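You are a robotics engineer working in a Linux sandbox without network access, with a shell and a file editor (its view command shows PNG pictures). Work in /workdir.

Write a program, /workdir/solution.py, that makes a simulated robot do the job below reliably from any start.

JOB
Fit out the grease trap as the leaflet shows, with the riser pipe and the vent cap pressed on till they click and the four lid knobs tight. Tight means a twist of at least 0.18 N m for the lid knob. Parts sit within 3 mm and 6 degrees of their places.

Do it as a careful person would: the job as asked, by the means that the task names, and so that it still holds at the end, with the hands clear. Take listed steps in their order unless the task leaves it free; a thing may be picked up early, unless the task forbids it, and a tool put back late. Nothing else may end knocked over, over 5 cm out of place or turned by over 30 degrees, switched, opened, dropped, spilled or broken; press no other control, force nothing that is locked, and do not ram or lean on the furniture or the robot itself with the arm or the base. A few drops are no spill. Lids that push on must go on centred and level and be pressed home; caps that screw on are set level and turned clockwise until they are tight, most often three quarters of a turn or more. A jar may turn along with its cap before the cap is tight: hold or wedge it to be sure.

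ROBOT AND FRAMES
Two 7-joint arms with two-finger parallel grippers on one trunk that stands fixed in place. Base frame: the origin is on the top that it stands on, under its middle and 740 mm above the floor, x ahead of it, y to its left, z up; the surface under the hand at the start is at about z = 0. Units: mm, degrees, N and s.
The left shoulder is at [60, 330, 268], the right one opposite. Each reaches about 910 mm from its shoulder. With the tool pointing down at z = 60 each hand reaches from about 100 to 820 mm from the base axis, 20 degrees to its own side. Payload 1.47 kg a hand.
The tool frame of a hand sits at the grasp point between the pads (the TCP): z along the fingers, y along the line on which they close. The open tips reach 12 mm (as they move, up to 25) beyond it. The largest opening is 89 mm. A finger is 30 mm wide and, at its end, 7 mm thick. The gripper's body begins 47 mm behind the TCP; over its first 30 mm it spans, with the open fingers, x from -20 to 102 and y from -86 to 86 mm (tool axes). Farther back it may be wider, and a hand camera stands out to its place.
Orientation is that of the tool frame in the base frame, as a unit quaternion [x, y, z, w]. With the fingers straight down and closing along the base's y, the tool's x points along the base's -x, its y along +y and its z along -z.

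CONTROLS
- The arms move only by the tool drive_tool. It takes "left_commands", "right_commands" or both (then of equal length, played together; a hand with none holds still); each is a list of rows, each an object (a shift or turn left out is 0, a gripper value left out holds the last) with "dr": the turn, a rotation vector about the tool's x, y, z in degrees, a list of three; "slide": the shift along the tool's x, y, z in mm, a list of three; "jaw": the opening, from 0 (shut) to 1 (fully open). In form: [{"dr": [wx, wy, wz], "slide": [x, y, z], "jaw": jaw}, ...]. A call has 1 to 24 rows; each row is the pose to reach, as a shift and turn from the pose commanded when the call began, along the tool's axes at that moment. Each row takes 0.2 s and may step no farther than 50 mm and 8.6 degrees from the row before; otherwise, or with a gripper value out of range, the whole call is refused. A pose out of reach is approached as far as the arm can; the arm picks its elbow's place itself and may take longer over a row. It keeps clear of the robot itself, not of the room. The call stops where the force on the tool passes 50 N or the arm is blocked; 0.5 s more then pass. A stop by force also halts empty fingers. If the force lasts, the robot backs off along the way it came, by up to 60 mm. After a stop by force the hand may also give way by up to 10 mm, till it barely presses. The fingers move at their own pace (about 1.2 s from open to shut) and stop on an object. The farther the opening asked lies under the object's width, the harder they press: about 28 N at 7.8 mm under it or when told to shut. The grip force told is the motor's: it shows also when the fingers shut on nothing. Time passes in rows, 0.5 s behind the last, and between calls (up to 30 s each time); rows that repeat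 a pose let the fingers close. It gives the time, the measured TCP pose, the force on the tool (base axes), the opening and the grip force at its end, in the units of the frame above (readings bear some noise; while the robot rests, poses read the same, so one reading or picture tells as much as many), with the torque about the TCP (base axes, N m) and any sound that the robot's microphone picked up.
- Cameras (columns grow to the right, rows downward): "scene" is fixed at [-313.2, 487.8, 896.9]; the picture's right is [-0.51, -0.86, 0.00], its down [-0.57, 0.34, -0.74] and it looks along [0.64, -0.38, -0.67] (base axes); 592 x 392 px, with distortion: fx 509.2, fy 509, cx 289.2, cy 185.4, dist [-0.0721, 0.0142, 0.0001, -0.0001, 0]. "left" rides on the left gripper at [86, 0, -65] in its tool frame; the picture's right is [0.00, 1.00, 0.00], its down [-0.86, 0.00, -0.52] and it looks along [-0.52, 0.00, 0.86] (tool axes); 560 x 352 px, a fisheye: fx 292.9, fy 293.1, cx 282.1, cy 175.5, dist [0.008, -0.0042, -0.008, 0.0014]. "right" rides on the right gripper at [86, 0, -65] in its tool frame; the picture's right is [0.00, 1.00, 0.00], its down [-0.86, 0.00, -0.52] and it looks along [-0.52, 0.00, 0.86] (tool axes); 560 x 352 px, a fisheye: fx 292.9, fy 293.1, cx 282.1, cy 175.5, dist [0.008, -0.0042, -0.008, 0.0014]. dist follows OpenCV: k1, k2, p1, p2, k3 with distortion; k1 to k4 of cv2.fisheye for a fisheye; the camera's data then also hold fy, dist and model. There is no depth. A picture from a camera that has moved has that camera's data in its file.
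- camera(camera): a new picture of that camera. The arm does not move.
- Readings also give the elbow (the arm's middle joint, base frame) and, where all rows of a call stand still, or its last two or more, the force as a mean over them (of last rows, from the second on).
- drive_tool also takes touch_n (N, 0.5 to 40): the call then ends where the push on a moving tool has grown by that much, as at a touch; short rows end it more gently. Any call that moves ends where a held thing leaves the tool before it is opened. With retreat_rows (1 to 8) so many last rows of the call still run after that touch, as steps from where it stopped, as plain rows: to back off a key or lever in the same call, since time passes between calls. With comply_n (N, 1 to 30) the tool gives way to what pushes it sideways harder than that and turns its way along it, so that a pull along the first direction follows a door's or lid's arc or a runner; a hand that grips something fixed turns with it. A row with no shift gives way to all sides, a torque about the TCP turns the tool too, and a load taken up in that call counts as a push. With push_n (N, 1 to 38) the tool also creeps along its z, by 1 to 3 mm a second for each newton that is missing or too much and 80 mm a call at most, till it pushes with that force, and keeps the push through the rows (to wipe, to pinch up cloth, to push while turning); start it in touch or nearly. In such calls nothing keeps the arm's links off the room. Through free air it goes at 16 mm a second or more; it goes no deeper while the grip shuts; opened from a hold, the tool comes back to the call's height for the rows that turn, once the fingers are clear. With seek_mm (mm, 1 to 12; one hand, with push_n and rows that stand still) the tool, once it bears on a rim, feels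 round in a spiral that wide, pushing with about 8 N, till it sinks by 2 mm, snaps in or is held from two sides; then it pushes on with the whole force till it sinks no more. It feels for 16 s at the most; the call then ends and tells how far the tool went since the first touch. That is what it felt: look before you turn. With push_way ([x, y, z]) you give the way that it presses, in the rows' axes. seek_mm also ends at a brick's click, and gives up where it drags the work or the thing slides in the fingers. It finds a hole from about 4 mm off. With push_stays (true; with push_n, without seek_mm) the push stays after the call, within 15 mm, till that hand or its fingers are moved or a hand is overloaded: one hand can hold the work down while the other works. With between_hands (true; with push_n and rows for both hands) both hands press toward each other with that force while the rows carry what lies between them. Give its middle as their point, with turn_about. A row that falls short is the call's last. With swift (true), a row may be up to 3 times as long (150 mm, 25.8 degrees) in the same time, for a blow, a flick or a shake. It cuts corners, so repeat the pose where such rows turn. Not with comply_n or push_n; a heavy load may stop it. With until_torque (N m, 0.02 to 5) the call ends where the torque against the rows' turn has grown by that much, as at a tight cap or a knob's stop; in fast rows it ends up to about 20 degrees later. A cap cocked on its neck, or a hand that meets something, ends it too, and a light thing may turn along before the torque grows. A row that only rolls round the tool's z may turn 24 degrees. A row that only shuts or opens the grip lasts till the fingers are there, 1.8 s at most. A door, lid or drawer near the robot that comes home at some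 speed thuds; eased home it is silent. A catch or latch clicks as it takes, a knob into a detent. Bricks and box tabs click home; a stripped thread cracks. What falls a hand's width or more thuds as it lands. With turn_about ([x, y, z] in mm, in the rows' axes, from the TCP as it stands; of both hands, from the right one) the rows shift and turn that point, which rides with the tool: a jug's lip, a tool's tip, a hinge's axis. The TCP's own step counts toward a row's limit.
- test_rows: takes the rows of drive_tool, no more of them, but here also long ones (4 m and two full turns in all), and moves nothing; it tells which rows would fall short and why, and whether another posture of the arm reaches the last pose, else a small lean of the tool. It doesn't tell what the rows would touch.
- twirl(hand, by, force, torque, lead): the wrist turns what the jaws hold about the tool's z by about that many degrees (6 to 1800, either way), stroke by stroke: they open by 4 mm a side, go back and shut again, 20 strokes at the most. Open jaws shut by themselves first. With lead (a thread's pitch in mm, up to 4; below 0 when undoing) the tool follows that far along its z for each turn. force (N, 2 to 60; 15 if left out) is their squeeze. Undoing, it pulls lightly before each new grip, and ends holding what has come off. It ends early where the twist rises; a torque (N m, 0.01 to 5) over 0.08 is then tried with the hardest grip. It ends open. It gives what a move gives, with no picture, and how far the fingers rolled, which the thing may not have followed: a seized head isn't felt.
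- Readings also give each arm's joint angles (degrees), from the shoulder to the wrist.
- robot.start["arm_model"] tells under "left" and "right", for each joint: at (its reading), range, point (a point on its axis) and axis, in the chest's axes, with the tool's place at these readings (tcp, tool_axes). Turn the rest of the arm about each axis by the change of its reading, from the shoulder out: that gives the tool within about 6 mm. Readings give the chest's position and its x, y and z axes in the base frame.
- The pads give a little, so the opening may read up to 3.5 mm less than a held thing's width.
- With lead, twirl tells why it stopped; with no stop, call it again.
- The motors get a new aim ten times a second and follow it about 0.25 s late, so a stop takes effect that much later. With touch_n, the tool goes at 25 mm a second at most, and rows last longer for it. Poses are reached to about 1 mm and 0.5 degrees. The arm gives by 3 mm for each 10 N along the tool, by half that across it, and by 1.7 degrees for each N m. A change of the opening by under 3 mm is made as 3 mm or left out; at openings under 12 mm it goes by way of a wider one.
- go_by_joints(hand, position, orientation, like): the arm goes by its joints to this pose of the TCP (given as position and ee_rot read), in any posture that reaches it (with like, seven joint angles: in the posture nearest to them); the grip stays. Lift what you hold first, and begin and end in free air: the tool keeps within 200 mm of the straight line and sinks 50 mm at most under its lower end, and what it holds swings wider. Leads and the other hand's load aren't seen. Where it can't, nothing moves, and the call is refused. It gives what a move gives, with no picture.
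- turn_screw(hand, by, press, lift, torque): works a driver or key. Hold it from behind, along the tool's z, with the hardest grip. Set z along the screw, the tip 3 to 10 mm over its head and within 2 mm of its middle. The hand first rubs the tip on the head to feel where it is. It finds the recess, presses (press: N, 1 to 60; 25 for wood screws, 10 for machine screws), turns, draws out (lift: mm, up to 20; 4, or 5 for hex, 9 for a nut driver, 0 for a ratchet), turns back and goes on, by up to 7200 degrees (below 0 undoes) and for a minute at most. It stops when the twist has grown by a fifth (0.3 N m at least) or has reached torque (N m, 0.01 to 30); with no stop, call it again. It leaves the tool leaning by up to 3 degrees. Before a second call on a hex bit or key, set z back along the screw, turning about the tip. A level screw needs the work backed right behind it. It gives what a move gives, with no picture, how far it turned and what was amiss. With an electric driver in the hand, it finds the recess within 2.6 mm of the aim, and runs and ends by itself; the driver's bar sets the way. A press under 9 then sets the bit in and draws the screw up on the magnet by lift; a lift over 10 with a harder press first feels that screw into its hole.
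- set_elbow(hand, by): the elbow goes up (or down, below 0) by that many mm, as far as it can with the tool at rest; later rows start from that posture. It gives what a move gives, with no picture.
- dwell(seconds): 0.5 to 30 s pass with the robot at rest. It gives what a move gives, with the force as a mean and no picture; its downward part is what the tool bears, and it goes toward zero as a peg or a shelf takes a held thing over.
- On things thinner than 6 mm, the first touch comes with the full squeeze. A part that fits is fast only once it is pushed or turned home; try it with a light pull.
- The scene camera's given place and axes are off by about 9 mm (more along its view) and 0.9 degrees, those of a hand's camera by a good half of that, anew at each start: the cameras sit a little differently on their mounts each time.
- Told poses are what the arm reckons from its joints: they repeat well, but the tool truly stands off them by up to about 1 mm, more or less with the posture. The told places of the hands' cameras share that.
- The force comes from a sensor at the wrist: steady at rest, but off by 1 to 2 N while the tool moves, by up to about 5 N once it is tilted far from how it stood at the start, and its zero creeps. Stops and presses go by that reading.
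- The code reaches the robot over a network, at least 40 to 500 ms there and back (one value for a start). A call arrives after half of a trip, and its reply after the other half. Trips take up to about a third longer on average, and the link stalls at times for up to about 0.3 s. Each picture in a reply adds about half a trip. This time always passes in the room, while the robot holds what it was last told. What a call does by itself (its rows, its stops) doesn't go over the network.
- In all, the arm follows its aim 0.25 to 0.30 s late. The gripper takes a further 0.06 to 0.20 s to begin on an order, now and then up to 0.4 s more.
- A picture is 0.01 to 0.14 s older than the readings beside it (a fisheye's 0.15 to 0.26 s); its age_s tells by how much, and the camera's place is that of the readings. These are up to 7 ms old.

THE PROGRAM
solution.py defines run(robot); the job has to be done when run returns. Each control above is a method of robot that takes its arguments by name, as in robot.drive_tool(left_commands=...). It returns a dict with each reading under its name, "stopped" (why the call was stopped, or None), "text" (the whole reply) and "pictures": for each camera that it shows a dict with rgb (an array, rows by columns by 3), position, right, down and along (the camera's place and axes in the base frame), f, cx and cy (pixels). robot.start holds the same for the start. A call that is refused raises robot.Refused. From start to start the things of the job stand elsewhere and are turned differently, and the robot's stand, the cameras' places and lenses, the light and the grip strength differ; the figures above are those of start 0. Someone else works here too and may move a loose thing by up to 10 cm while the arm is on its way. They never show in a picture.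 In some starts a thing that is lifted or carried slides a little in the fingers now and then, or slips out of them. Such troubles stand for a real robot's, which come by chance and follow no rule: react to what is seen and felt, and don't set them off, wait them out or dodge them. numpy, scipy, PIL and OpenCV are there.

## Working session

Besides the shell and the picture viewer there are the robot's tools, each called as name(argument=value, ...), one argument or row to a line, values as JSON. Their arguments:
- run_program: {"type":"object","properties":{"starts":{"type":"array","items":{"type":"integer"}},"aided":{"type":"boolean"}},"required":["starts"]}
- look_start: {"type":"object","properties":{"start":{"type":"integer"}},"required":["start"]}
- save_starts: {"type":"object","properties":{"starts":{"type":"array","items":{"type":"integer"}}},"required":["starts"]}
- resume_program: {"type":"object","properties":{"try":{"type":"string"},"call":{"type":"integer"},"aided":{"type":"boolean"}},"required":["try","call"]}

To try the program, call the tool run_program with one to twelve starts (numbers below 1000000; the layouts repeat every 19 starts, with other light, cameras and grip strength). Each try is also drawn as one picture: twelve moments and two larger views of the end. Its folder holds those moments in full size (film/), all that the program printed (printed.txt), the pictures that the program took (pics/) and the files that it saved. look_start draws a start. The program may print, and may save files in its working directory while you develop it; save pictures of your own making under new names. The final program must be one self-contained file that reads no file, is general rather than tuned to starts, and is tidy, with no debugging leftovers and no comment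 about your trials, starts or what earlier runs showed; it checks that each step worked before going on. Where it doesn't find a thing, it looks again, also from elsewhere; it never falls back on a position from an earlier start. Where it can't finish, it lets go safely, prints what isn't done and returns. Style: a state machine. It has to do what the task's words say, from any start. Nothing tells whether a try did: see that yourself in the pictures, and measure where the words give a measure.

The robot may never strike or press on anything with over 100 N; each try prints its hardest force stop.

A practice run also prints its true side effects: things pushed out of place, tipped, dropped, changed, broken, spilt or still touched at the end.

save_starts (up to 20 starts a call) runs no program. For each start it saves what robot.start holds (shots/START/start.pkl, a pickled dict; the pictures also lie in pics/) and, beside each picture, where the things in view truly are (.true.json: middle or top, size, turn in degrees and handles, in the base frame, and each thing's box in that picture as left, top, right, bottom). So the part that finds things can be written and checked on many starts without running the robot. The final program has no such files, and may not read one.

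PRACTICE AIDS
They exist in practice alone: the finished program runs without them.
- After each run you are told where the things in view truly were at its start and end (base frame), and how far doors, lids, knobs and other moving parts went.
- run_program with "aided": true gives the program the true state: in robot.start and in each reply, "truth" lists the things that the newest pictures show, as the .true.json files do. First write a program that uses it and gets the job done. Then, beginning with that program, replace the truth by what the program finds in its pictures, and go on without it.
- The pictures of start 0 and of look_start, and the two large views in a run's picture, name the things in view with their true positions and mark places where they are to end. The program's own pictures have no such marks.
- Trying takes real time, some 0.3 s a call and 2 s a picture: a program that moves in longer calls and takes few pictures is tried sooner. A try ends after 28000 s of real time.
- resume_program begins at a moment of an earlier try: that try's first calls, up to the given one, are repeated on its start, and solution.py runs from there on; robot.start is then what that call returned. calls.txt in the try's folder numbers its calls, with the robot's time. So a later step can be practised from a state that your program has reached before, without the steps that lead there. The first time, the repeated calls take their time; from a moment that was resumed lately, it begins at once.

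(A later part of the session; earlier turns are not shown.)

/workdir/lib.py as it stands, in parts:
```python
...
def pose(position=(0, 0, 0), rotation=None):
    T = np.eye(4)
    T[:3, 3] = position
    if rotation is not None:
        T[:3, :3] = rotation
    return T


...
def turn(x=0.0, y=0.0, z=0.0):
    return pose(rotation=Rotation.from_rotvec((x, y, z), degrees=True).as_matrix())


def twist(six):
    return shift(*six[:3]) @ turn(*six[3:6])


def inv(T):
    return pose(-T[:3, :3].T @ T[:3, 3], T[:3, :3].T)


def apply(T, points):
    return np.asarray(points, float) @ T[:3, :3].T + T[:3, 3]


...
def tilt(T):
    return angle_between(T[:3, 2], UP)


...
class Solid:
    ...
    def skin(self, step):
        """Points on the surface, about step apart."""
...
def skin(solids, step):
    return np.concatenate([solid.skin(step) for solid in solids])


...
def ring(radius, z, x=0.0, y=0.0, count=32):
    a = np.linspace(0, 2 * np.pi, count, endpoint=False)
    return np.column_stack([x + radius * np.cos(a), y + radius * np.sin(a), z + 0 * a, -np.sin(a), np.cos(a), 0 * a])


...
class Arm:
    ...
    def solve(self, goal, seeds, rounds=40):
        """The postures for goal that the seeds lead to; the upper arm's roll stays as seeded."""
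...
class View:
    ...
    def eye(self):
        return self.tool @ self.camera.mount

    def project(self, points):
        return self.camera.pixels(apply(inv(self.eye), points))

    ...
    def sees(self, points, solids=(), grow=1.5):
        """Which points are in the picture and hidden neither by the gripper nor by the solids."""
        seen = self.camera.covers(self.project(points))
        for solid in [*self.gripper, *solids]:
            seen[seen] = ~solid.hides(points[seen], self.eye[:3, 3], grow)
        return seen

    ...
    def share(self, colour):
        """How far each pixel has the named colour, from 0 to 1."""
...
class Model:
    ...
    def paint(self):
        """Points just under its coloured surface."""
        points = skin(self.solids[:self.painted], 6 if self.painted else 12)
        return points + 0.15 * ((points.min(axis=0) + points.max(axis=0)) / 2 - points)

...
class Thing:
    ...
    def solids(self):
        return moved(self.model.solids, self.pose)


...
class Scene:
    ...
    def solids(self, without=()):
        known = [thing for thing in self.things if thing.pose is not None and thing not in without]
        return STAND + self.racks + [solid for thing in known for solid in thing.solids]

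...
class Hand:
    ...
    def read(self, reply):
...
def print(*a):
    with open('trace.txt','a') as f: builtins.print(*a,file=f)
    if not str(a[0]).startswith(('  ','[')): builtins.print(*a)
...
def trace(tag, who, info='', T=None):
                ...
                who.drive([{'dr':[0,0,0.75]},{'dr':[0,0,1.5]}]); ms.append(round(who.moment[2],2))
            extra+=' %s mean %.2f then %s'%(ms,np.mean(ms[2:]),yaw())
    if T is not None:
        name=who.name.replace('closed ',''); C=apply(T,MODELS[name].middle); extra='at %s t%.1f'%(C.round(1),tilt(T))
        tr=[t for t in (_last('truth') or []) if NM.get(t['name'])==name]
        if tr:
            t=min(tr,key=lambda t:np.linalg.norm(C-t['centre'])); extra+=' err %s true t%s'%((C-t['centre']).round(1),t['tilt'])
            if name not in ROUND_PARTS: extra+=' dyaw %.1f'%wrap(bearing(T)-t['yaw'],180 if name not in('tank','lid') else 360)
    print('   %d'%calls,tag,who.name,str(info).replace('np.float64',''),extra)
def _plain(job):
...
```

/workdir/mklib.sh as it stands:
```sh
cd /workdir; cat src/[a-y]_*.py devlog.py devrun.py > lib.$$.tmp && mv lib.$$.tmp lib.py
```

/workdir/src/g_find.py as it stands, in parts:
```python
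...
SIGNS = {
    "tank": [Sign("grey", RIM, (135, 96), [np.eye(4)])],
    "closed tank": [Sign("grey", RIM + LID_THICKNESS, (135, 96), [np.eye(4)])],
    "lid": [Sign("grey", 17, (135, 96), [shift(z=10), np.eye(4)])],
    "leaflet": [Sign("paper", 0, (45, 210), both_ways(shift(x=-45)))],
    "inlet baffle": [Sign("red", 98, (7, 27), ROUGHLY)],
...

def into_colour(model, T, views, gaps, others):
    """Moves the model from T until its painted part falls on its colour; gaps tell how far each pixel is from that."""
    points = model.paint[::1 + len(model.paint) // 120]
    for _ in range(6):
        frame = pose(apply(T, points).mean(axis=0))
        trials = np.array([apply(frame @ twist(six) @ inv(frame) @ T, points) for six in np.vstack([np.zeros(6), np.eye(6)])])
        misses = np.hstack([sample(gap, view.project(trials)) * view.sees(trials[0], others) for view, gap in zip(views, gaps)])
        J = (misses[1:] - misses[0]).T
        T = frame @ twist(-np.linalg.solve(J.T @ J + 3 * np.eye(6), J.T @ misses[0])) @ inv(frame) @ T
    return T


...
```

```bash
cd /workdir && python3 - <<'EOF'
s=open('src/g_find.py').read()
a=s.index('def into_colour(')
s=s[:a]+'''WAYS = ring(1, 0, count=16)[:, :2]


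def extent(view, colour, cloud):
    """How far the patch of colour that shows the cloud reaches in each of the ways, or None without such a patch."""
    labels, _ = ndimage.label(cv2.blur(view.share(colour), (3, 3)) > 0.4)
    column, row = view.project(cloud[view.sees(cloud)]).round().astype(int).T
    hits = np.bincount(labels[row, column], minlength=1)
    hits[0] = 0
    pixels = np.argwhere((hits > 0.1 * len(cloud))[np.minimum(labels, len(hits) - 1)] & (labels < len(hits)))
    return (pixels[:, ::-1] @ WAYS.T).max(axis=0) if len(pixels) else None


def fill_patches(model, T, patches, others):
    """Moves the model from T until its painted part fills the patches, pairs of a view and an extent.

    Gives the pose and the mean miss in pixels."""
    points = np.vstack([solid.skin(8 if solid.round else 200) for solid in model.solids[:model.painted]])
    for _ in range(8):
        frame = pose(apply(T, points).mean(axis=0))
        trials = np.array([apply(frame @ twist(six) @ inv(frame) @ T, points) for six in np.vstack([np.zeros(6), np.eye(6)])])
        misses = []
        for view, reach in patches:
            spread = view.project(trials) @ WAYS.T
            miss = spread.max(axis=1) - reach
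            misses.append(miss * ((miss[0] < 0) | view.sees(trials[0], others)[spread[0].argmax(axis=0)]))
        misses = np.hstack(misses)
        J = (misses[1:] - misses[0]).T
        weighted = J.T / np.hypot(1, misses[0] / 3)
        T = frame @ twist(-np.linalg.solve(weighted @ J + 0.3 * np.eye(6), weighted @ misses[0])) @ inv(frame) @ T
    return T, np.abs(misses[0]).mean()


def tumbled_poses(model, cloud, views, others):
    """Poses in which the model would fill a cloud of its colour."""
    colour, centre = SIGNS[model.name][0].colour, cloud.mean(axis=0)
    patches = [patch for patch in ((view, extent(view, colour, cloud)) for view in views) if patch[1] is not None]
    if len(patches) < 2:
        return []
    if model.barrels:
        attitudes = [pose(rotation=T[:3, :3]) for sign in SIGNS[model.name] for T in sign.attitudes]
    else:
        length = np.linalg.svd(cloud - centre, full_matrices=False)[2][0]
        along = pose(rotation=Rotation.align_vectors([length], [(0, 1, 0)])[0].as_matrix())
        attitudes = [along @ turn(y=roll) for roll in range(0, 360, 10)]
    middle = (model.paint.min(axis=0) + model.paint.max(axis=0)) / 2
    fits = [fill_patches(model, pose(centre) @ T @ pose(-middle), patches, others) for T in attitudes]
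    fits = [fit for fit in fits if apply(fit[0], model.skin)[:, 2].min() > -15]
    print([(round(m,1),round(tilt(T))) for T,m in sorted(fits,key=lambda f:f[1])[:12]])
    return [T for T, miss in fits if miss < 1.5 * min(fit[1] for fit in fits) + 0.5]
'''
open('src/g_find.py','w').write(s)
EOF
bash mklib.sh; python3 t30.py 2>&1 | sed 's/array//g; s/  */ /g; s/np.float64//g'
```

```text
023_start80 outlet baffle true [([348.0, 94.0, 52.0], -75.0, 27)] clouds [(43, ([249., 96., 35.]))]
[]
023_start80 outlet baffle true [([348.0, 94.0, 52.0], -75.0, 27)] clouds [(123, ([356., 73., 84.])), (26, ([246., 96., 32.]))]
[((0.4), 45), ((0.4), 135), ((0.5), 23), ((0.5), 157), ((0.5), 146), ((0.5), 34), ((0.5), 21), ((0.5), 159), ((0.5), 25), ((0.5), 155), ((0.5), 108), ((0.5), 72)]
 36 [(0.5, ([348., 94., 53.]), 27), (0.5, ([348., 94., 53.]), 27), (0.5, ([348., 94., 53.]), 27)] t 0.1 1.6 1.4
025_start69 inlet baffle true [([359.0, -104.0, 15.0], -90.0, 87)] clouds [(9, ([455., -95., 111.]))]
[((12.9), 162), ((13.2), 163), ((13.2), 174), ((13.3), 159), ((13.4), 89), ((13.4), 91), ((14.0), 163), ((14.0), 17), ((14.1), 152), ((14.5), 86), ((14.5), 94), ((14.6), 119)]
 27 [(0.31, ([500., -97., 88.]), 94), (0.3, ([ 499., -107., 76.]), 102), (0.3, ([500., -99., 87.]), 94)] t 0.1 1.5 0.8
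025_start69 inlet baffle true [([359.0, -104.0, 15.0], -90.0, 87)] clouds [(81, ([ 359., -146., 26.])), (6, ([454., -98., 109.]))]
[((0.3), 106), ((0.3), 169), ((0.3), 146), ((0.3), 173), ((0.4), 111), ((0.4), 142), ((0.5), 164), ((0.5), 150), ((0.5), 98), ((0.5), 82), ((0.6), 92), ((0.6), 88)]
 20 [(0.58, ([ 358., -103., 14.]), 87), (0.58, ([ 358., -103., 15.]), 88), (0.52, ([ 358., -103., 14.]), 86)] t 0.1 1.6 0.8
026_start69 inlet baffle true [([365.0, 71.0, 20.0], 21.0, 98)] clouds [(80, ([353., 32., 18.]))]
[((0.5), 139), ((0.5), 123), ((0.5), 124), ((0.5), 141), ((0.6), 118), ((0.6), 112), ((0.6), 145), ((0.7), 148), ((0.7), 127), ((0.7), 82), ((0.7), 98), ((0.8), 139)]
 20 [(0.48, ([366., 72., 20.]), 97), (0.47, ([366., 72., 20.]), 97), (0.39, ([346., -11., 15.]), 90)] t 0.1 1.7 0.8
026_start69 inlet baffle true [([365.0, 71.0, 20.0], 21.0, 98)] clouds [(132, ([356., 30., 19.]))]
[((0.7), 140), ((0.7), 143), ((0.7), 130), ((0.8), 126), ((0.8), 124), ((0.8), 147), ((0.9), 118), ((1.0), 107), ((1.0), 125), ((1.0), 133), ((1.1), 137), ((1.1), 121)]
 19 [(0.54, ([365., 72., 20.]), 99), (0.53, ([365., 72., 20.]), 99), (0.43, ([342., -1., 45.]), 131)] t 0.1 1.0 0.7
027_start69 basket true [([420.0, 26.0, 59.0], -91.0, 23)] clouds [(4516, ([421., 30., 52.]))]
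[((1.0), 22), ((1.0), 22), ((1.0), 22), ((1.0), 22), ((1.0), 22), ((1.0), 22), ((1.1), 21), ((1.1), 22), ((1.1), 22), ((1.1), 21), ((1.2), 23), ((2.7), 122)]
 11 [(0.55, ([419., 26., 59.]), 23), (0.55, ([420., 26., 59.]), 23), (0.55, ([420., 26., 59.]), 23)] t 0.2 1.9 0.6
027_start69 basket true [([420.0, 26.0, 59.0], -91.0, 23)] clouds [(5280, ([419., 28., 56.]))]
[((0.8), 22), ((0.8), 22), ((0.8), 22), ((0.8), 22), ((0.8), 22), ((0.8), 22), ((0.8), 22), ((0.9), 21), ((1.1), 23), ((1.8), 121), ((1.8), 121), ((1.8), 128)]
 9 [(0.59, ([419., 26., 58.]), 23), (0.59, ([419., 26., 58.]), 23), (0.59, ([419., 26., 58.]), 23)] t 0.3 1.8 0.5
```

```bash
cd /workdir && cat cfg.txt && cat build.sh && wc -l src/*.py && cat src/a_geom.py src/b_shapes.py src/f_parts.py
```

```text
dict(resume=('023_start69',217),hook='h2.py',drop=(0.5,0))
#!/bin/bash
# build.sh extra... : core sources followed by the given files
cd /workdir; cat src/[a-y]_*.py "$@" > solution.py; python3 -c "import ast;ast.parse(open('solution.py').read())"
    91 src/a_geom.py
   156 src/b_shapes.py
   104 src/c_arm.py
   228 src/d_view.py
    87 src/e_fit.py
   159 src/f_parts.py
   242 src/g_find.py
   118 src/h_scene.py
   108 src/i_hand.py
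   286 src/j_plan.py
    42 src/k_move.py
   207 src/l_eyes.py
   350 src/m_job.py
  2178 total
import itertools
from dataclasses import dataclass, field, replace
from enum import Enum, auto
from functools import cached_property, lru_cache

import cv2
import numpy as np
from scipy import ndimage
from scipy.optimize import least_squares
from scipy.spatial.transform import Rotation

HANDS = ("left", "right")
UP = np.array([0.0, 0.0, 1.0])


# ---------------------------------------------------------------------------
# Poses (4 x 4 matrices; mm and degrees)
# ---------------------------------------------------------------------------

def pose(position=(0, 0, 0), rotation=None):
    T = np.eye(4)
    T[:3, 3] = position
    if rotation is not None:
        T[:3, :3] = rotation
    return T


def shift(x=0.0, y=0.0, z=0.0):
    return pose((x, y, z))


def turn(x=0.0, y=0.0, z=0.0):
    return pose(rotation=Rotation.from_rotvec((x, y, z), degrees=True).as_matrix())


def twist(six):
    return shift(*six[:3]) @ turn(*six[3:6])


def inv(T):
    return pose(-T[:3, :3].T @ T[:3, 3], T[:3, :3].T)


def apply(T, points):
    return np.asarray(points, float) @ T[:3, :3].T + T[:3, 3]


def rotvec(T):
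    return Rotation.from_matrix(T[:3, :3]).as_rotvec(degrees=True)


def unit(v):
    v = np.asarray(v, float)
    return v / np.maximum(np.linalg.norm(v, axis=-1, keepdims=True), 1e-9)


def angle_between(a, b):
    return float(np.degrees(np.arccos(np.clip(unit(a) @ unit(b), -1, 1))))


def ramp(value, low, high):
    return np.clip((value - low) / (high - low), 0, 1)


def heading(v):
    return float(np.degrees(np.arctan2(v[1], v[0])))


def wrap(angle, period=360.0):
    return (angle + period / 2) % period - period / 2


def flat(x, y, z=0.0, yaw=0.0):
    return shift(x, y, z) @ turn(z=yaw)


def tool_pose(position, yaw, pitch=0.0):
    """Fingers down, the camera looking toward yaw; pitch swings the fingers that way too."""
    return pose(position) @ turn(z=yaw) @ turn(y=180 - pitch)


def raised(T, height):
    return shift(z=height) @ T


def tilt(T):
    return angle_between(T[:3, 2], UP)


def bearing(T):
    return wrap(heading(T[:3, 1]) - 90)


# ---------------------------------------------------------------------------
# Solids, for hiding and for keeping clear
# ---------------------------------------------------------------------------

@dataclass
class Solid:
    """A box, or a cylinder about its z."""
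    frame: np.ndarray
    half: np.ndarray
    round: bool = False

    def moved(self, T):
        return Solid(T @ self.frame, self.half, self.round)

    def distance(self, points):
        p = np.abs((points - self.frame[:3, 3]) @ self.frame[:3, :3])
        if self.round:
            d = np.stack([np.hypot(p[..., 0], p[..., 1]) - self.half[0], p[..., 2] - self.half[2]], axis=-1)
        else:
            d = p - self.half
        return np.linalg.norm(np.maximum(d, 0), axis=-1) + np.minimum(d.max(axis=-1), 0)

    def hides(self, points, eye, grow=0.0):
        """Which of the points this solid, made larger by grow, hides from eye."""
        origin = (eye - self.frame[:3, 3]) @ self.frame[:3, :3]
        way = (points - eye) @ self.frame[:3, :3] + 1e-9
        half = np.maximum(self.half + grow, 0.2)
        a, b = (-half - origin) / way, (half - origin) / way
        enter, leave = np.minimum(a, b).max(axis=-1), np.maximum(a, b).min(axis=-1)
        if self.round:
            square = way[..., 0] ** 2 + way[..., 1] ** 2
            middle = -(way[..., :2] @ origin[:2]) / square
            reach = np.sqrt(np.maximum(middle ** 2 - (origin[:2] @ origin[:2] - half[0] ** 2) / square, 0))
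            enter, leave = np.maximum(enter, middle - reach), np.minimum(leave, middle + reach)
        return np.maximum(enter, 0) < np.minimum(leave, 1)

    def skin(self, step):
        """Points on the surface, about step apart."""
        ticks = [np.linspace(-h, h, int(np.ceil(2 * h / step)) + 1) for h in self.half]
        p = np.stack(np.meshgrid(*ticks, indexing="ij"), axis=-1).reshape(-1, 3)
        p = p[np.any(np.abs(p) > self.half - 1e-6, axis=1)]
        if self.round:
            p[:, :2] = unit(p[:, :2]) * np.abs(p[:, :2]).max(axis=1, keepdims=True)
        return apply(self.frame, p)


def box(x, y, z):
    """A box from its ranges; a single number n stands for -n to n."""
    low, high = np.array([(-r, r) if np.isscalar(r) else sorted(r) for r in (x, y, z)], float).T
    return Solid(pose((low + high) / 2), (high - low) / 2)


def cylinder(radius, z, x=0.0, y=0.0):
    return Solid(shift(x, y, (z[0] + z[1]) / 2), np.array([radius, radius, (z[1] - z[0]) / 2]), True)


def rod(a, b, radius):
    a, b = np.array(a, float), np.array(b, float)
    axis = Rotation.align_vectors([b - a], [UP])[0].as_matrix()
    return Solid(pose((a + b) / 2, axis), np.array([radius, radius, np.linalg.norm(b - a) / 2]), True)


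def moved(solids, T):
    return [solid.moved(T) for solid in solids]


def skin(solids, step):
    return np.concatenate([solid.skin(step) for solid in solids])


def clearance(points, solids, limit=40.0):
    """The least distance from the points to the solids and the table, up to limit."""
    points = points.reshape(-1, 3)
    low, high = points.min(axis=0), points.max(axis=0)
    least = limit
    for solid in solids:
        centre, extent = solid.frame[:3, 3], np.abs(solid.frame[:3, :3]) @ solid.half + least
        if np.all((centre + extent > low) & (centre - extent < high)):
            near = points[np.all(np.abs(points - centre) < extent, axis=1)]
            if len(near):
                least = min(least, solid.distance(near).min())
    return least


# ---------------------------------------------------------------------------
# Edges, as rows of a point and the edge's direction there
# ---------------------------------------------------------------------------

def line(a, b, step=4.0):
    a, b = np.array(a, float), np.array(b, float)
    count = max(2, int(np.linalg.norm(b - a) / step))
    share = (np.arange(count)[:, None] + 0.5) / count
    return np.hstack([a + share * (b - a), np.tile(unit(b - a), (count, 1))])


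def rectangle(x, y, z, step=4.0):
    corners = [(-x, -y, z), (x, -y, z), (x, y, z), (-x, y, z)]
    return np.vstack([line(corners[i - 1], corners[i], step) for i in range(4)])


def ring(radius, z, x=0.0, y=0.0, count=32):
    a = np.linspace(0, 2 * np.pi, count, endpoint=False)
    return np.column_stack([x + radius * np.cos(a), y + radius * np.sin(a), z + 0 * a, -np.sin(a), np.cos(a), 0 * a])


def wireframe(solid, step=3.0):
    edges = []
    for axis in range(3):
        for signs in itertools.product((-1, 1), repeat=2):
            ends = [np.insert(signs, axis, end) * solid.half for end in (-1, 1)]
            edges.append(line(*apply(solid.frame, ends), step))
    return np.vstack(edges)


def flanks(solid, eye, step=2.0):
    """The two straight outlines of a cylinder as seen from eye."""
    local = apply(inv(solid.frame), eye)
    radius, length = solid.half[0], solid.half[2]
    spread = np.arccos(min(1.0, radius / max(np.hypot(*local[:2]), 1e-6)))
    edges = []
    for a in np.arctan2(local[1], local[0]) + np.array([-spread, spread]):
        ends = [(radius * np.cos(a), radius * np.sin(a), z) for z in (-length, length)]
        edges.append(line(*apply(solid.frame, ends), step))
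    return np.vstack(edges)


# ---------------------------------------------------------------------------
# The gripper, in its tool frame
# ---------------------------------------------------------------------------

FULL_OPENING = 88.9
NOMINAL_MOUNT = shift(86, 0, -65) @ turn(y=-31.2) @ turn(z=90)


def tip_depth(opening):
    """How far the finger tips reach beyond the TCP; they swing on 55 mm links."""
    return float(np.sqrt(55 ** 2 - (opening / 2 - 8.5) ** 2) - 29.8)


def fingers(opening):
    inner, tip = opening / 2, tip_depth(opening)
    knuckle = np.interp(opening, (0, 40, 89), (54, 71, 87))
    solids = []
    for s in (-1, 1):
        solids += [box(16, (s * inner, s * (inner + 7.5)), (tip - 14, tip)),
                   box(16, (s * inner, s * (inner + 14)), (tip - 42, tip - 14)),
                   box(14, (s * inner, s * (inner + 25)), (tip - 75, tip - 42)),
                   box(11, (s * inner, s * (inner + 37)), (tip - 75, tip - 51)),
                   box(9, (s * inner, s * knuckle), (tip - 100, tip - 59))]
    return solids


PALM = [box(24, 54, (-160, -46)), box(31, 42, (-100, -52)), box(38, 42, (-160, -100)), box((-62, -31), 19, (-122, -82)),
        rod((37, 0, -125), (86, 0, -92), 7), cylinder(53, (-250, -160)), box(15, 16, (-28, 2)).moved(NOMINAL_MOUNT)]


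# ---------------------------------------------------------------------------
# The parts of the grease trap
# ---------------------------------------------------------------------------

FLOOR, RIM = 11.3, 118.0                    # heights in the tank, whose x runs from inlet to outlet
STUDS = [(100, 85), (-100, -85), (100, -85), (-100, 85)]
STUD_TOP = 134.0
STUB_X, STUB_TOP = 90.0, 68.5
SLOT_X = {"inlet baffle": -45.0, "outlet baffle": 50.0}
BASKET_X = -86.0
LID_THICKNESS = 3.0
VENT_X, VENT_TOP = 90.0, 17.5


def frame_of(outer, inner, z):
    """Four boxes that make a rectangular frame."""
    return ([box(outer[0], (s * inner[1], s * outer[1]), z) for s in (-1, 1)]
            + [box((s * inner[0], s * outer[0]), outer[1], z) for s in (-1, 1)])


def tank_model():
    studs = [cylinder(2.7, (RIM, STUD_TOP), x, y) for x, y in STUDS]
    solids = (frame_of((135, 96), (122, 72), (RIM - 3, RIM)) + frame_of((125, 75), (122, 72), (0, RIM)) + studs
              + [box(124, 74, (0, FLOOR)), cylinder(14, (50, STUB_TOP), STUB_X), cylinder(18, (FLOOR, 54), STUB_X),
                 rod((-155, 0, 85), (-124, 0, 85), 20), rod((124, 0, 36), (155, 0, 36), 20)])
    edges = [rectangle(135, 95.8, RIM), rectangle(121.9, 71.9, RIM), ring(11.7, STUB_TOP, STUB_X)]
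    bands = [(apply(shift(x, 0, z) @ turn(y=90), ring(21, 0)[:, :3]), colour)
             for x, z, colour in ((-146, 85, "red"), (146, 36, "blue"))]
    return Model("tank", solids, np.vstack(edges), studs, bands)


def lid_model():
    bar = box(44, 5.5, (29.5, 39))
    solids = [box(135, 96, (0, LID_THICKNESS)), bar, cylinder(11, (0, VENT_TOP - 1), VENT_X)]
    solids += [cylinder(4, (0, 30), x) for x in (-38, 38)]
    edges = [rectangle(134.7, 95.8, LID_THICKNESS), wireframe(bar), ring(8.1, VENT_TOP, VENT_X, count=24)]
    edges += [ring(3.5, LID_THICKNESS, x, y, 12) for x, y in STUDS]
    return Model("lid", solids, np.vstack(edges), marks=[(ring(3.5, VENT_TOP, VENT_X, count=12)[:, :3], "dark")])


def closed_tank_model():
    tank, lid = tank_model(), lid_model()
    on_rim = shift(z=RIM)
    edges = placed(on_rim, lid.edges[:-12 * len(STUDS)])
    tips = [ring(2.7, STUD_TOP, x, y, 10) for x, y in STUDS]
    return Model("closed tank", tank.solids + moved(lid.solids, on_rim), np.vstack([edges, *tips]), tank.barrels, tank.marks)


def baffle_model(name, height):
    grip, plate = box(5.7, 27.2, (height - 16, height)), box(1.5, 70.7, (0, height - 16))
    corners = [line((-0.8, y, z), (0.8, y, z), 0.2) for y in (-70.7, 70.7) for z in (0, height - 16)]
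    ends = [line((-4, y, z), (4, y, z), 1) for y in (-27.2, 27.2) for z in (height - 16, height)]
    return Model(name, [grip, plate], np.vstack([wireframe(grip, 2.5), wireframe(plate, 5), *corners, *ends]), painted=1)


def basket_model():
    bar = box(5.8, 62.7, (93, 101))
    solids = frame_of((33, 63), (30, 60), (0, 70)) + [box(33, 63, (0, 3)), bar]
    solids += [box(5.8, (s * 60, s * 63), (70, 95)) for s in (-1, 1)]
    edges = [wireframe(box(33, 63, (0, 70)), 4), rectangle(29.8, 59.8, 70), rectangle(5.7, 62.5, 101, 3)]
    return Model("basket", solids, np.vstack(edges))


def riser_model():
    barrels = [cylinder(18.7, (16, 52)), cylinder(19.7, (0, 16))]
    edges = [ring(18.7, 52), ring(15, 52), ring(19.7, 0), ring(15.5, 0)]
    return Model("riser", barrels, np.vstack(edges), barrels)


def knob_model():
    barrels = [cylinder(14.3, (8.5, 20)), cylinder(7.2, (0, 8.5))]
    edges = [ring(14.3, 20), ring(14.3, 8.5), ring(7.2, 0, count=16), ring(5.3, 20, count=24)]
    return Model("knob", barrels, np.vstack(edges), barrels)


def cap_model():
    barrel = cylinder(14.9, (0, 16))
    return Model("cap", [barrel, cylinder(7, (16, 18.5))], np.vstack([ring(14.9, 16), ring(14.9, 0), ring(11.5, 0)]), [barrel])


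def leaflet_model():
    """The leaflet's stand; its origin is the middle of the front foot, and it leans back along x."""
    lean = turn(y=28)
    solids = [box((0, 3), 210, (0, 300)).moved(lean), box((20, 193), 210, (0, 35)), box((70, 193), 210, (0, 130)),
              box((110, 170), 210, (0, 205))]
    edges = [line((0, -210, 0.5), (0, 210, 0.5), 6)] + [line((0, y, 0), (0, y, 300), 6) for y in (-210, 210)]
    return Model("leaflet", solids, placed(lean, np.vstack(edges)))


MODELS = {model.name: model for model in (
    tank_model(), closed_tank_model(), lid_model(), baffle_model("inlet baffle", 102),
    baffle_model("outlet baffle", 98), basket_model(), riser_model(), knob_model(), cap_model(), leaflet_model())}


ROUND = 24
SLIGHT = (0, -15, 15, -30, 30)
STEEP = (-45, -60, -75, -90, 45, 60, 75, 90)
ACROSS = (-75, -90, -105, -120, 75, 90, 105, 120)


@dataclass(eq=False)
class Grip:
    """A way to hold a part: the tool's pose in the part's frame."""
    tool: np.ndarray
    width: float
    lean: float
    cost: float


def grips(height, bite, width, leans, yaws=(0,), corner=0.0, aside=(0,), cost=0.0):
    """Grips about the point at that height on the part's axis, with the finger tips bite mm beyond it.

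    A leaning hand holds up to corner mm nearer to its fingers' lower edge, to keep that off the ground."""
    found = []
    for lean, yaw, x in itertools.product(leans, yaws, aside):
        offset = shift(x=x - corner * np.sin(np.radians(lean)), z=bite - tip_depth(width))
        found.append(Grip(tool_pose((0, 0, height), yaw, lean) @ offset, width, lean, cost + abs(lean) / 10 + abs(x) / 4))
    return found


def bar_grips(height, width, yaws):
    """Grips on a handle: a deep one holds best, a shallow one needs less room."""
    return grips(height, 20, width, SLIGHT[:1], yaws) + grips(height, 8, width, SLIGHT, yaws, cost=1.5)


def end_grips(length, bite, aside):
    """Grips by both ends of a round part that lies."""
    return [Grip(shift(z=length / 2) @ turn(y=90) @ turn(z=yaw) @ shift(x=x, z=bite - tip_depth(length)), length, 90, 10 + abs(x) / 5)
            for yaw, x in itertools.product((90, -90), (0, -aside, aside))]


@dataclass
class Part:
    """How a part is held and where it goes."""
    seats: list                     # its poses in the tank's frame
    entry: float                    # how high above its seat it first meets the trap
    slack: float                    # how high above its seat it may come to rest before it is fastened
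    symmetry: int                   # how many turns about its z count as the same
    grips: list


PARTS = {
    "riser": Part([shift(STUB_X, 0, 54)], STUB_TOP - 54, 12.5, ROUND,
                  grips(40, 20, 37, SLIGHT[:1]) + grips(40, 10, 37, SLIGHT, cost=1.5) + grips(35, 7, 37, STEEP) + end_grips(52, 8, 10) + grips(10, 8, 39, (180,))
                  + grips(42, 5, 37, ACROSS, cost=2) + grips(14, 5, 39, ACROSS, cost=2)),
    "inlet baffle": Part([shift(SLOT_X["inlet baffle"], 0, FLOOR)], RIM - FLOOR, 2.5, 2, bar_grips(94, 12, (90,))),
    "outlet baffle": Part([shift(SLOT_X["outlet baffle"], 0, FLOOR)], RIM - FLOOR, 2.5, 2, bar_grips(90, 12, (90,))),
    "basket": Part([shift(BASKET_X, 0, FLOOR)], RIM - FLOOR, 2.5, 2, bar_grips(97, 12, (90,))),
    "lid": Part([shift(z=RIM)], STUD_TOP - RIM, 2.5, 1, bar_grips(34, 11, (0, 180))),
    "knob": Part([shift(x, y, RIM + LID_THICKNESS) for x, y in STUDS], STUD_TOP - RIM - LID_THICKNESS, 7.0, ROUND,
                 grips(14, 9, 27, SLIGHT[:1]) + grips(14, 5, 27, SLIGHT[1:] + STEEP, corner=5)
                 + grips(14, 4, 27, SLIGHT[:3], aside=(-7, 7))
                 + grips(14, 3, 27, (30, 38, -52, -60, 60) + ACROSS, cost=2) + grips(14, 3, 27, (180,)) + end_grips(20, 5, 8)),
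    "cap": Part([shift(VENT_X, 0, RIM + 6)], VENT_TOP - 6, 5.0, ROUND,
                grips(10, 6, 30, SLIGHT[:1]) + grips(10, 4, 30, SLIGHT[1:] + STEEP, corner=5) + grips(9, 3, 30, ACROSS + (180,), cost=2)
                + end_grips(18.5, 5, 8)),
}
```

```bash
cd /workdir && cat src/g_find.py src/h_scene.py
```

```text
# ---------------------------------------------------------------------------
# Finding things
# ---------------------------------------------------------------------------

CELL = 3.0


@dataclass
class Sign:
    """How a thing in one attitude shows from above: a patch of colour at some height."""
    colour: str
    height: float
    half: tuple                     # half the patch's length and width, or its radius
    attitudes: list                 # the thing's poses that give this patch, seen from its middle on the ground


def on_side(length, radius, angle=90):
    return shift(z=radius) @ turn(y=angle) @ shift(z=-length / 2)


def both_ways(T):
    return [T, turn(z=180) @ T]


def round_attitudes(length, radius, count):
    return [np.eye(4), on_side(length, length / 2, 180)] + [turn(z=360 * k / count) @ on_side(length, radius) for k in range(count)]


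ROUGHLY = [turn(z=yaw) for yaw in (0, -4, 4, -8, 8)]

SIGNS = {
    "tank": [Sign("grey", RIM, (135, 96), [np.eye(4)])],
    "closed tank": [Sign("grey", RIM + LID_THICKNESS, (135, 96), [np.eye(4)])],
    "lid": [Sign("grey", 17, (135, 96), [shift(z=10), np.eye(4)])],
    "leaflet": [Sign("paper", 0, (45, 210), both_ways(shift(x=-45)))],
    "inlet baffle": [Sign("red", 98, (7, 27), ROUGHLY)],
    "outlet baffle": [Sign("blue", 94, (7, 27), ROUGHLY)],
    "basket": [Sign("yellow", 60, (34, 64), ROUGHLY)],
    "riser": [Sign("grey", 20, (27, 20), both_ways(on_side(52, 19.3))),
              Sign("grey", 45, (21,), [np.eye(4), on_side(52, 26, 180)])],
    "knob": [Sign("black", 14, (15,), round_attitudes(20, 13.5, 8))],
    "cap": [Sign("blue", 12, (16,), round_attitudes(19, 15, 8))],
}


def overhead(views, masks, colours, z):
    """The mean share of the colours on the plane at height z, and how well each cell was seen."""
    grid = plane_grid(z, CELL)
    total, weight = np.zeros((2,) + grid.shape[:2], np.float32)
    for view, mask in zip(views, masks):
        eye = view.eye[:3, 3]
        near = np.hypot(grid[..., 0] - eye[0], grid[..., 1] - eye[1]) < 2.3 * (eye[2] - z)
        if not near.any():
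            continue
        window = tuple(slice(k.min(), k.max() + 1) for k in np.nonzero(near))
        pixels = view.project(grid[window])
        seen = ramp(sample(mask, pixels), 0.8, 1) * ramp(unit(eye - grid[window])[..., 2], 0.4, 0.8)
        seen *= view.camera.covers(pixels)
        total[window] += seen * sample(sum(view.share(colour) for colour in colours), pixels)
        weight[window] += seen
    return total / (weight + 1e-3), np.minimum(weight, 1)


def best_run(values):
    """The slice with the largest sum."""
    sums = np.r_[0, np.cumsum(values)]
    end = np.argmax(sums - np.minimum.accumulate(sums))
    return slice(np.argmin(sums[:end + 1]), end)


def patch_kernels(half, yaw, border):
    """The inside of a patch and a border around it, on the overhead grid."""
    n = int((np.linalg.norm(half) + 1.5 * border + 3) / CELL)
    cells = np.stack(np.mgrid[-n:n + 1, -n:n + 1, 0:1], axis=-1)[:, :, 0] * CELL
    shape = cylinder(half[0], (-999, 999)) if len(half) == 1 else box(*half, 999).moved(turn(z=yaw))
    distance = shape.distance(cells)
    inside = ramp(distance, 1, -2) * (distance > -2 * border)
    around = ramp(distance, 0, 3) * (distance < border + 2)
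    return [(kernel / kernel.sum()).astype(np.float32) for kernel in (inside, around)]


def spot(sign, views, masks, ground, region, count):
    """The likeliest places of a sign, as pairs of a score and the pose of the patch's middle on the ground."""
    share, seen = overhead(views, masks, [sign.colour], ground + sign.height)
    small = max(sign.half) < 40
    yaws = [0] if len(sign.half) == 1 else np.arange(0, 180, 10 if small else 4)
    scores = []
    for yaw in yaws:
        inside, around = ([cv2.filter2D(image, -1, kernel, borderType=cv2.BORDER_CONSTANT) for image in (share * seen, seen)]
                          for kernel in patch_kernels(sign.half, yaw, 8 if small else 14))
        scores.append(inside[0] / np.maximum(inside[1], 0.6) - (around[0] + 0.02) / (around[1] + 0.04))
    best, which = np.max(scores, axis=0) * region, np.argmax(scores, axis=0)
    grid, places = plane_grid(ground, CELL), []
    while len(places) < count and best.max() > 0.25:
        cell = np.unravel_index(best.argmax(), best.shape)
        places.append((float(best[cell]), flat(*grid[cell], yaws[which[cell]])))
        best[np.linalg.norm(grid - grid[cell], axis=-1) < 1.7 * max(sign.half)] = 0
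    return places


def view_worth(model, T, view, others):
    """Grows with how many of the model's edges the view shows, and how large."""
    pixels = view.project(apply(T, model.outline(T, view, others)[:, :3])).astype(np.float32)
    return len(pixels) * np.sqrt(cv2.contourArea(cv2.convexHull(pixels))) if len(pixels) > 2 else 0.0


def best_views(model, T, views, others, count):
    worth = [view_worth(model, T, view, others) for view in views]
    return [views[k] for k in np.argsort(worth)[::-1][:count] if worth[k] > 0.25 * max(worth)]


def match(model, guesses, views, others, freedom):
    """Fits each guess; gives the pairs of pose and support, the best first."""
    fits = [fit_pose(model, T, views, freedom, (7, 4), others) for T in guesses]
    fits = [fit_pose(model, T, views, freedom, (3, 2, 2), others) for T, _ in sorted(fits, key=lambda fit: -fit[1])[:4]]
    return sorted(fits, key=lambda fit: -fit[1])


END_FOR_END = shift(z=52) @ turn(y=180)
HALF_TURN = turn(z=180)


def mark_evidence(model, T, views, others):
    """Positive where the model's marks show as at T, negative where they show as with it turned half round."""
    evidence = 0.0
    for view, (marks, colour), (sign, P) in itertools.product(views, model.marks, ((1, T), (-1, T @ HALF_TURN))):
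        points = apply(P, marks)
        points = points[view.sees(points, others) & view.sees(points, moved(model.solids, P), -1.0)]
        if len(points) > 3:
            evidence += 2 * sign * float(sample(view.share(colour), view.project(points)[None]).mean())
    return evidence


def socket_evidence(T, views, others):
    """Positive where the riser's wide socket lies at the foot of T, negative where it lies at the top.

    The socket shows by its width and by the thin line of its step."""
    widths, lines = [], []
    for view in views:
        eye = apply(inv(T), view.eye[:3, 3])
        if not 27 < angle_between(eye - (0, 0, 26), UP) < 153:
            continue
        swell = []
        for zone in ((2, 14), (38, 50)):
            edges = flanks(cylinder(19.2, zone), eye, 1.0)
            points, outward = apply(T, edges[:, :3]), unit(edges[:, :3] * (1, 1, 0)) @ T[:3, :3].T
            found, normal, strength = search_edges(view, view.tones, placed(T, edges), 4)
            pixels = view.project(points)
            offset = np.sum((found - pixels) * normal, axis=1) / np.sum((view.project(points + outward) - pixels) * normal, axis=1)
            offset[~view.sees(points, others) | (strength < 0.15)] = np.nan
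            swell.append([np.nanmedian(side) if np.isfinite(side).sum() > 4 else np.nan for side in offset.reshape(2, -1)])
        widths.append(np.clip(np.sum(np.subtract(*swell)) / 2, -1, 1))
        contrast = []
        for z in (16, 36):
            arc = ring(19.2, z, count=90)[:, :3]
            arc = arc[(np.sum(unit(arc * (1, 1, 0)) * unit(eye - arc), axis=1) > 0.25) & view.sees(apply(T, arc), others)]
            if len(arc) < 10:
                break
            strips = apply(T, arc[:, None] + np.arange(-4, 4.1, 0.25)[:, None] * UP)
            profile = sample(view.tones, view.project(strips)).mean(axis=(0, 2))
            contrast.append(np.abs(2 * profile[6:-6] - profile[:-12] - profile[12:]).max())
        if len(contrast) == 2:
            lines.append(np.clip((contrast[0] - contrast[1]) / 0.08, -1, 1))
    return float(np.nansum(widths) + np.sum(lines))


# ---------------------------------------------------------------------------
# Finding a thing that has fallen and may lie any way
# ---------------------------------------------------------------------------

def colour_clouds(colour, views, others, region, count):
    """Clouds of points over the region that have the colour in the views that see them, the largest first."""
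    grid = plane_grid(0, CELL)[::2, ::2] + np.arange(3, 200, 2 * CELL)[:, None, None, None] * UP
    inside = np.broadcast_to(region[::2, ::2], grid.shape[:3]).copy()
    points, shares = grid[inside], []
    for view in views:
        pixels = view.project(points)
        column, row = np.clip(pixels, 0, view.camera.size - 1).round().astype(int).T
        shares.append(view.camera.covers(pixels) & (cv2.blur(view.share(colour), (3, 3))[row, column] > 0.4))
    kept = np.sum(shares, axis=0) > 1
    seen = np.array([view.sees(points[kept], others) for view in views])
    votes = (np.array(shares)[:, kept] & seen).sum(axis=0)
    apart = np.min([solid.distance(points[kept]) for solid in others], axis=0) > 2
    kept[kept] = apart & (votes > 1) & (votes > 0.75 * seen.sum(axis=0))
    inside[inside] = kept
    labels, _ = ndimage.label(inside, np.ones((3, 3, 3)))
    sizes = np.bincount(labels[inside], minlength=1)
    return [grid[labels == label] for label in np.argsort(-sizes)[:count] if sizes[label] > 5]


WAYS = ring(1, 0, count=16)[:, :2]


def extent(view, colour, cloud):
    """How far the patch of colour that shows the cloud reaches in each of the ways, or None without such a patch."""
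    labels, _ = ndimage.label(cv2.blur(view.share(colour), (3, 3)) > 0.4)
    column, row = view.project(cloud[view.sees(cloud)]).round().astype(int).T
    hits = np.bincount(labels[row, column], minlength=1)
    hits[0] = 0
    pixels = np.argwhere((hits > 0.1 * len(cloud))[np.minimum(labels, len(hits) - 1)] & (labels < len(hits)))
    return (pixels[:, ::-1] @ WAYS.T).max(axis=0) if len(pixels) else None


def fill_patches(model, T, patches, others):
    """Moves the model from T until its painted part fills the patches, pairs of a view and an extent.

    Gives the pose and the mean miss in pixels."""
    points = np.vstack([solid.skin(8 if solid.round else 200) for solid in model.solids[:model.painted]])
    for _ in range(8):
        frame = pose(apply(T, points).mean(axis=0))
        trials = np.array([apply(frame @ twist(six) @ inv(frame) @ T, points) for six in np.vstack([np.zeros(6), np.eye(6)])])
        misses = []
        for view, reach in patches:
            spread = view.project(trials) @ WAYS.T
            miss = spread.max(axis=1) - reach
            misses.append(miss * ((miss[0] < 0) | view.sees(trials[0], others)[spread[0].argmax(axis=0)]))
        misses = np.hstack(misses)
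        J = (misses[1:] - misses[0]).T
        weighted = J.T / np.hypot(1, misses[0] / 3)
        T = frame @ twist(-np.linalg.solve(weighted @ J + 0.3 * np.eye(6), weighted @ misses[0])) @ inv(frame) @ T
    return T, np.abs(misses[0]).mean()


def tumbled_poses(model, cloud, views, others):
    """Poses in which the model would fill a cloud of its colour."""
    colour, centre = SIGNS[model.name][0].colour, cloud.mean(axis=0)
    patches = [patch for patch in ((view, extent(view, colour, cloud)) for view in views) if patch[1] is not None]
    if len(patches) < 2:
        return []
    if model.barrels:
        attitudes = [pose(rotation=T[:3, :3]) for sign in SIGNS[model.name] for T in sign.attitudes]
    else:
        length = np.linalg.svd(cloud - centre, full_matrices=False)[2][0]
        along = pose(rotation=Rotation.align_vectors([length], [(0, 1, 0)])[0].as_matrix())
        attitudes = [along @ turn(y=roll) for roll in range(0, 360, 10)]
    middle = (model.paint.min(axis=0) + model.paint.max(axis=0)) / 2
    fits = [fill_patches(model, pose(centre) @ T @ pose(-middle), patches, others) for T in attitudes]
    fits = [fit for fit in fits if apply(fit[0], model.skin)[:, 2].min() > -15]
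    print([(round(m,1),round(tilt(T))) for T,m in sorted(fits,key=lambda f:f[1])[:12]])
    return [T for T, miss in fits if miss < 1.5 * min(fit[1] for fit in fits) + 0.5]


# ---------------------------------------------------------------------------
# What is known of the table
# ---------------------------------------------------------------------------

BOARD_TOP = 8.0
STAND = ([cylinder(radius, z, 60, y) for y in (-330, 330) for radius, z in ((50, (0, 330)), (64, (0, 12)))]
         + [cylinder(48, (0, 85)), box((-100, 75), 30, (80, 110)), cylinder(17, (0, 900), -42)])
STOCK = {"tank": 1, "lid": 1, "leaflet": 1, "inlet baffle": 1, "outlet baffle": 1, "basket": 1, "riser": 1, "knob": 4, "cap": 1}


@dataclass(eq=False)
class Thing:
    model: Model
    pose: np.ndarray = None         # None while its place isn't known
    seat: np.ndarray = None         # its pose in the tank's frame, once it is in its place
    done: bool = False
    certainty: float = 0.0          # the evidence that it lies that way round and not the other
    clicked: bool = False

    @property
    def name(self):
        return self.model.name

    @property
    def part(self):
        return PARTS[self.name]

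    @property
    def centre(self):
        return apply(self.pose, self.model.middle)

    @property
    def solids(self):
        return moved(self.model.solids, self.pose)


def patches(mask, least_area, top):
    """Boxes of the given height over the larger patches of an overhead mask."""
    labels, count = ndimage.label(ndimage.binary_opening(mask, iterations=2))
    grid, found = plane_grid(0, CELL), []
    for label in range(1, count + 1):
        cells = grid[labels == label][:, :2]
        if len(cells) * CELL ** 2 > least_area:
            (x, y), (length, width), yaw = cv2.minAreaRect(cells.astype(np.float32))
            found.append(box(length / 2 + CELL / 2, width / 2 + CELL / 2, (0, top)).moved(flat(x, y, 0, yaw)))
    return found


class Scene:
    def __init__(self):
        self.things = [Thing(MODELS[name]) for name, count in STOCK.items() for _ in range(count)]
        self.tank = self.things[0]
        self.boards, self.racks = [], []
        self.clutter = [box((-60, 720), 960, (0, 135)), box((470, 720), 960, (0, 275))]     # until the table is surveyed
        self.table = self.bare = np.zeros(plane_grid(0, CELL).shape[:2], bool)

    def named(self, name):
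        return [thing for thing in self.things if thing.name == name]

    def solids(self, without=()):
        known = [thing for thing in self.things if thing.pose is not None and thing not in without]
        return STAND + self.racks + [solid for thing in known for solid in thing.solids]

    def obstacles(self, without=()):
        return self.solids(without) + self.clutter

    def ground(self, point):
        on_board = any(board.distance(np.r_[point[:2], 1]) < 0 for board in self.boards)
        return BOARD_TOP if on_board else 0.0

    def close_tank(self):
        """From here on the tank, its lid and what is under the lid count as one thing."""
        self.tank.model = MODELS["closed tank"]
        self.things = [thing for thing in self.things if thing.seat is None]

    def put(self, thing, T):
        """Notes a thing's pose; what sits in the tank goes with the tank."""
        thing.pose = T
        for other in self.things if thing is self.tank else ():
            if other.seat is not None:
                other.pose = T @ other.seat

    def free_seats(self, thing):
        taken = [other.seat[:2, 3] for other in self.named(thing.name) if other.seat is not None and other is not thing]
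        return [seat for seat in thing.part.seats if all(np.linalg.norm(seat[:2, 3] - xy) > 20 for xy in taken)]

    def map_table(self, views):
        """Finds the table's extent, its bare wood, the green boards and any cloth on it."""
        masks = [view.clear_pixels(STAND) for view in views]
        grid = plane_grid(0, CELL)
        share, seen = overhead(views, masks, ["wood", "green", "orange"], 0)
        evidence = (share - 0.45) * seen
        across = best_run(evidence[(grid[:, 0, 0] > -30) & (grid[:, 0, 0] < 220)].sum(axis=0))
        self.table = np.zeros(share.shape, bool)
        self.table[best_run(evidence[:, across].sum(axis=1)), across] = True
        shares = {colour: cv2.blur(overhead(views, masks, [colour], z)[0], (3, 3)) * self.table
                  for colour, z in (("wood", 0), ("green", BOARD_TOP), ("orange", 30))}
        self.bare = shares["wood"] > 0.35
        self.boards = patches(shares["green"] > 0.4, 3000, BOARD_TOP)
        self.clutter = patches(shares["orange"] > 0.4, 2500, 90)

    def free_spots(self, thing, count=14):
        """Places on bare wood with room around the thing, the roomiest and nearest first."""
        grid = plane_grid(0, CELL)[::4, ::4]
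        room = (ndimage.distance_transform_edt(self.bare) * CELL)[::4, ::4] + 30
        for solid in self.obstacles([thing]) + self.boards:
            room = np.minimum(room, np.min([solid.distance(grid + z * UP) for z in (4, 60, 115)], axis=0))
        size = np.linalg.norm(thing.model.skin[:, :2], axis=1).max()
        worth = np.minimum(room - size, 90) - 0.08 * np.linalg.norm(grid - thing.centre, axis=-1)
        inland = ndimage.distance_transform_edt(np.pad(self.table, 1))[1:-1:4, 1:-1:4] * CELL
        worth[(room < size + 25) | (inland < size + 90) | (grid[..., 0] < 130)] = -np.inf
        spots = []
        while len(spots) < count and np.isfinite(worth.max()):
            spots.append(grid[np.unravel_index(worth.argmax(), worth.shape)])
            worth[np.linalg.norm(grid - spots[-1], axis=-1) < 70] = -np.inf
        return spots
```

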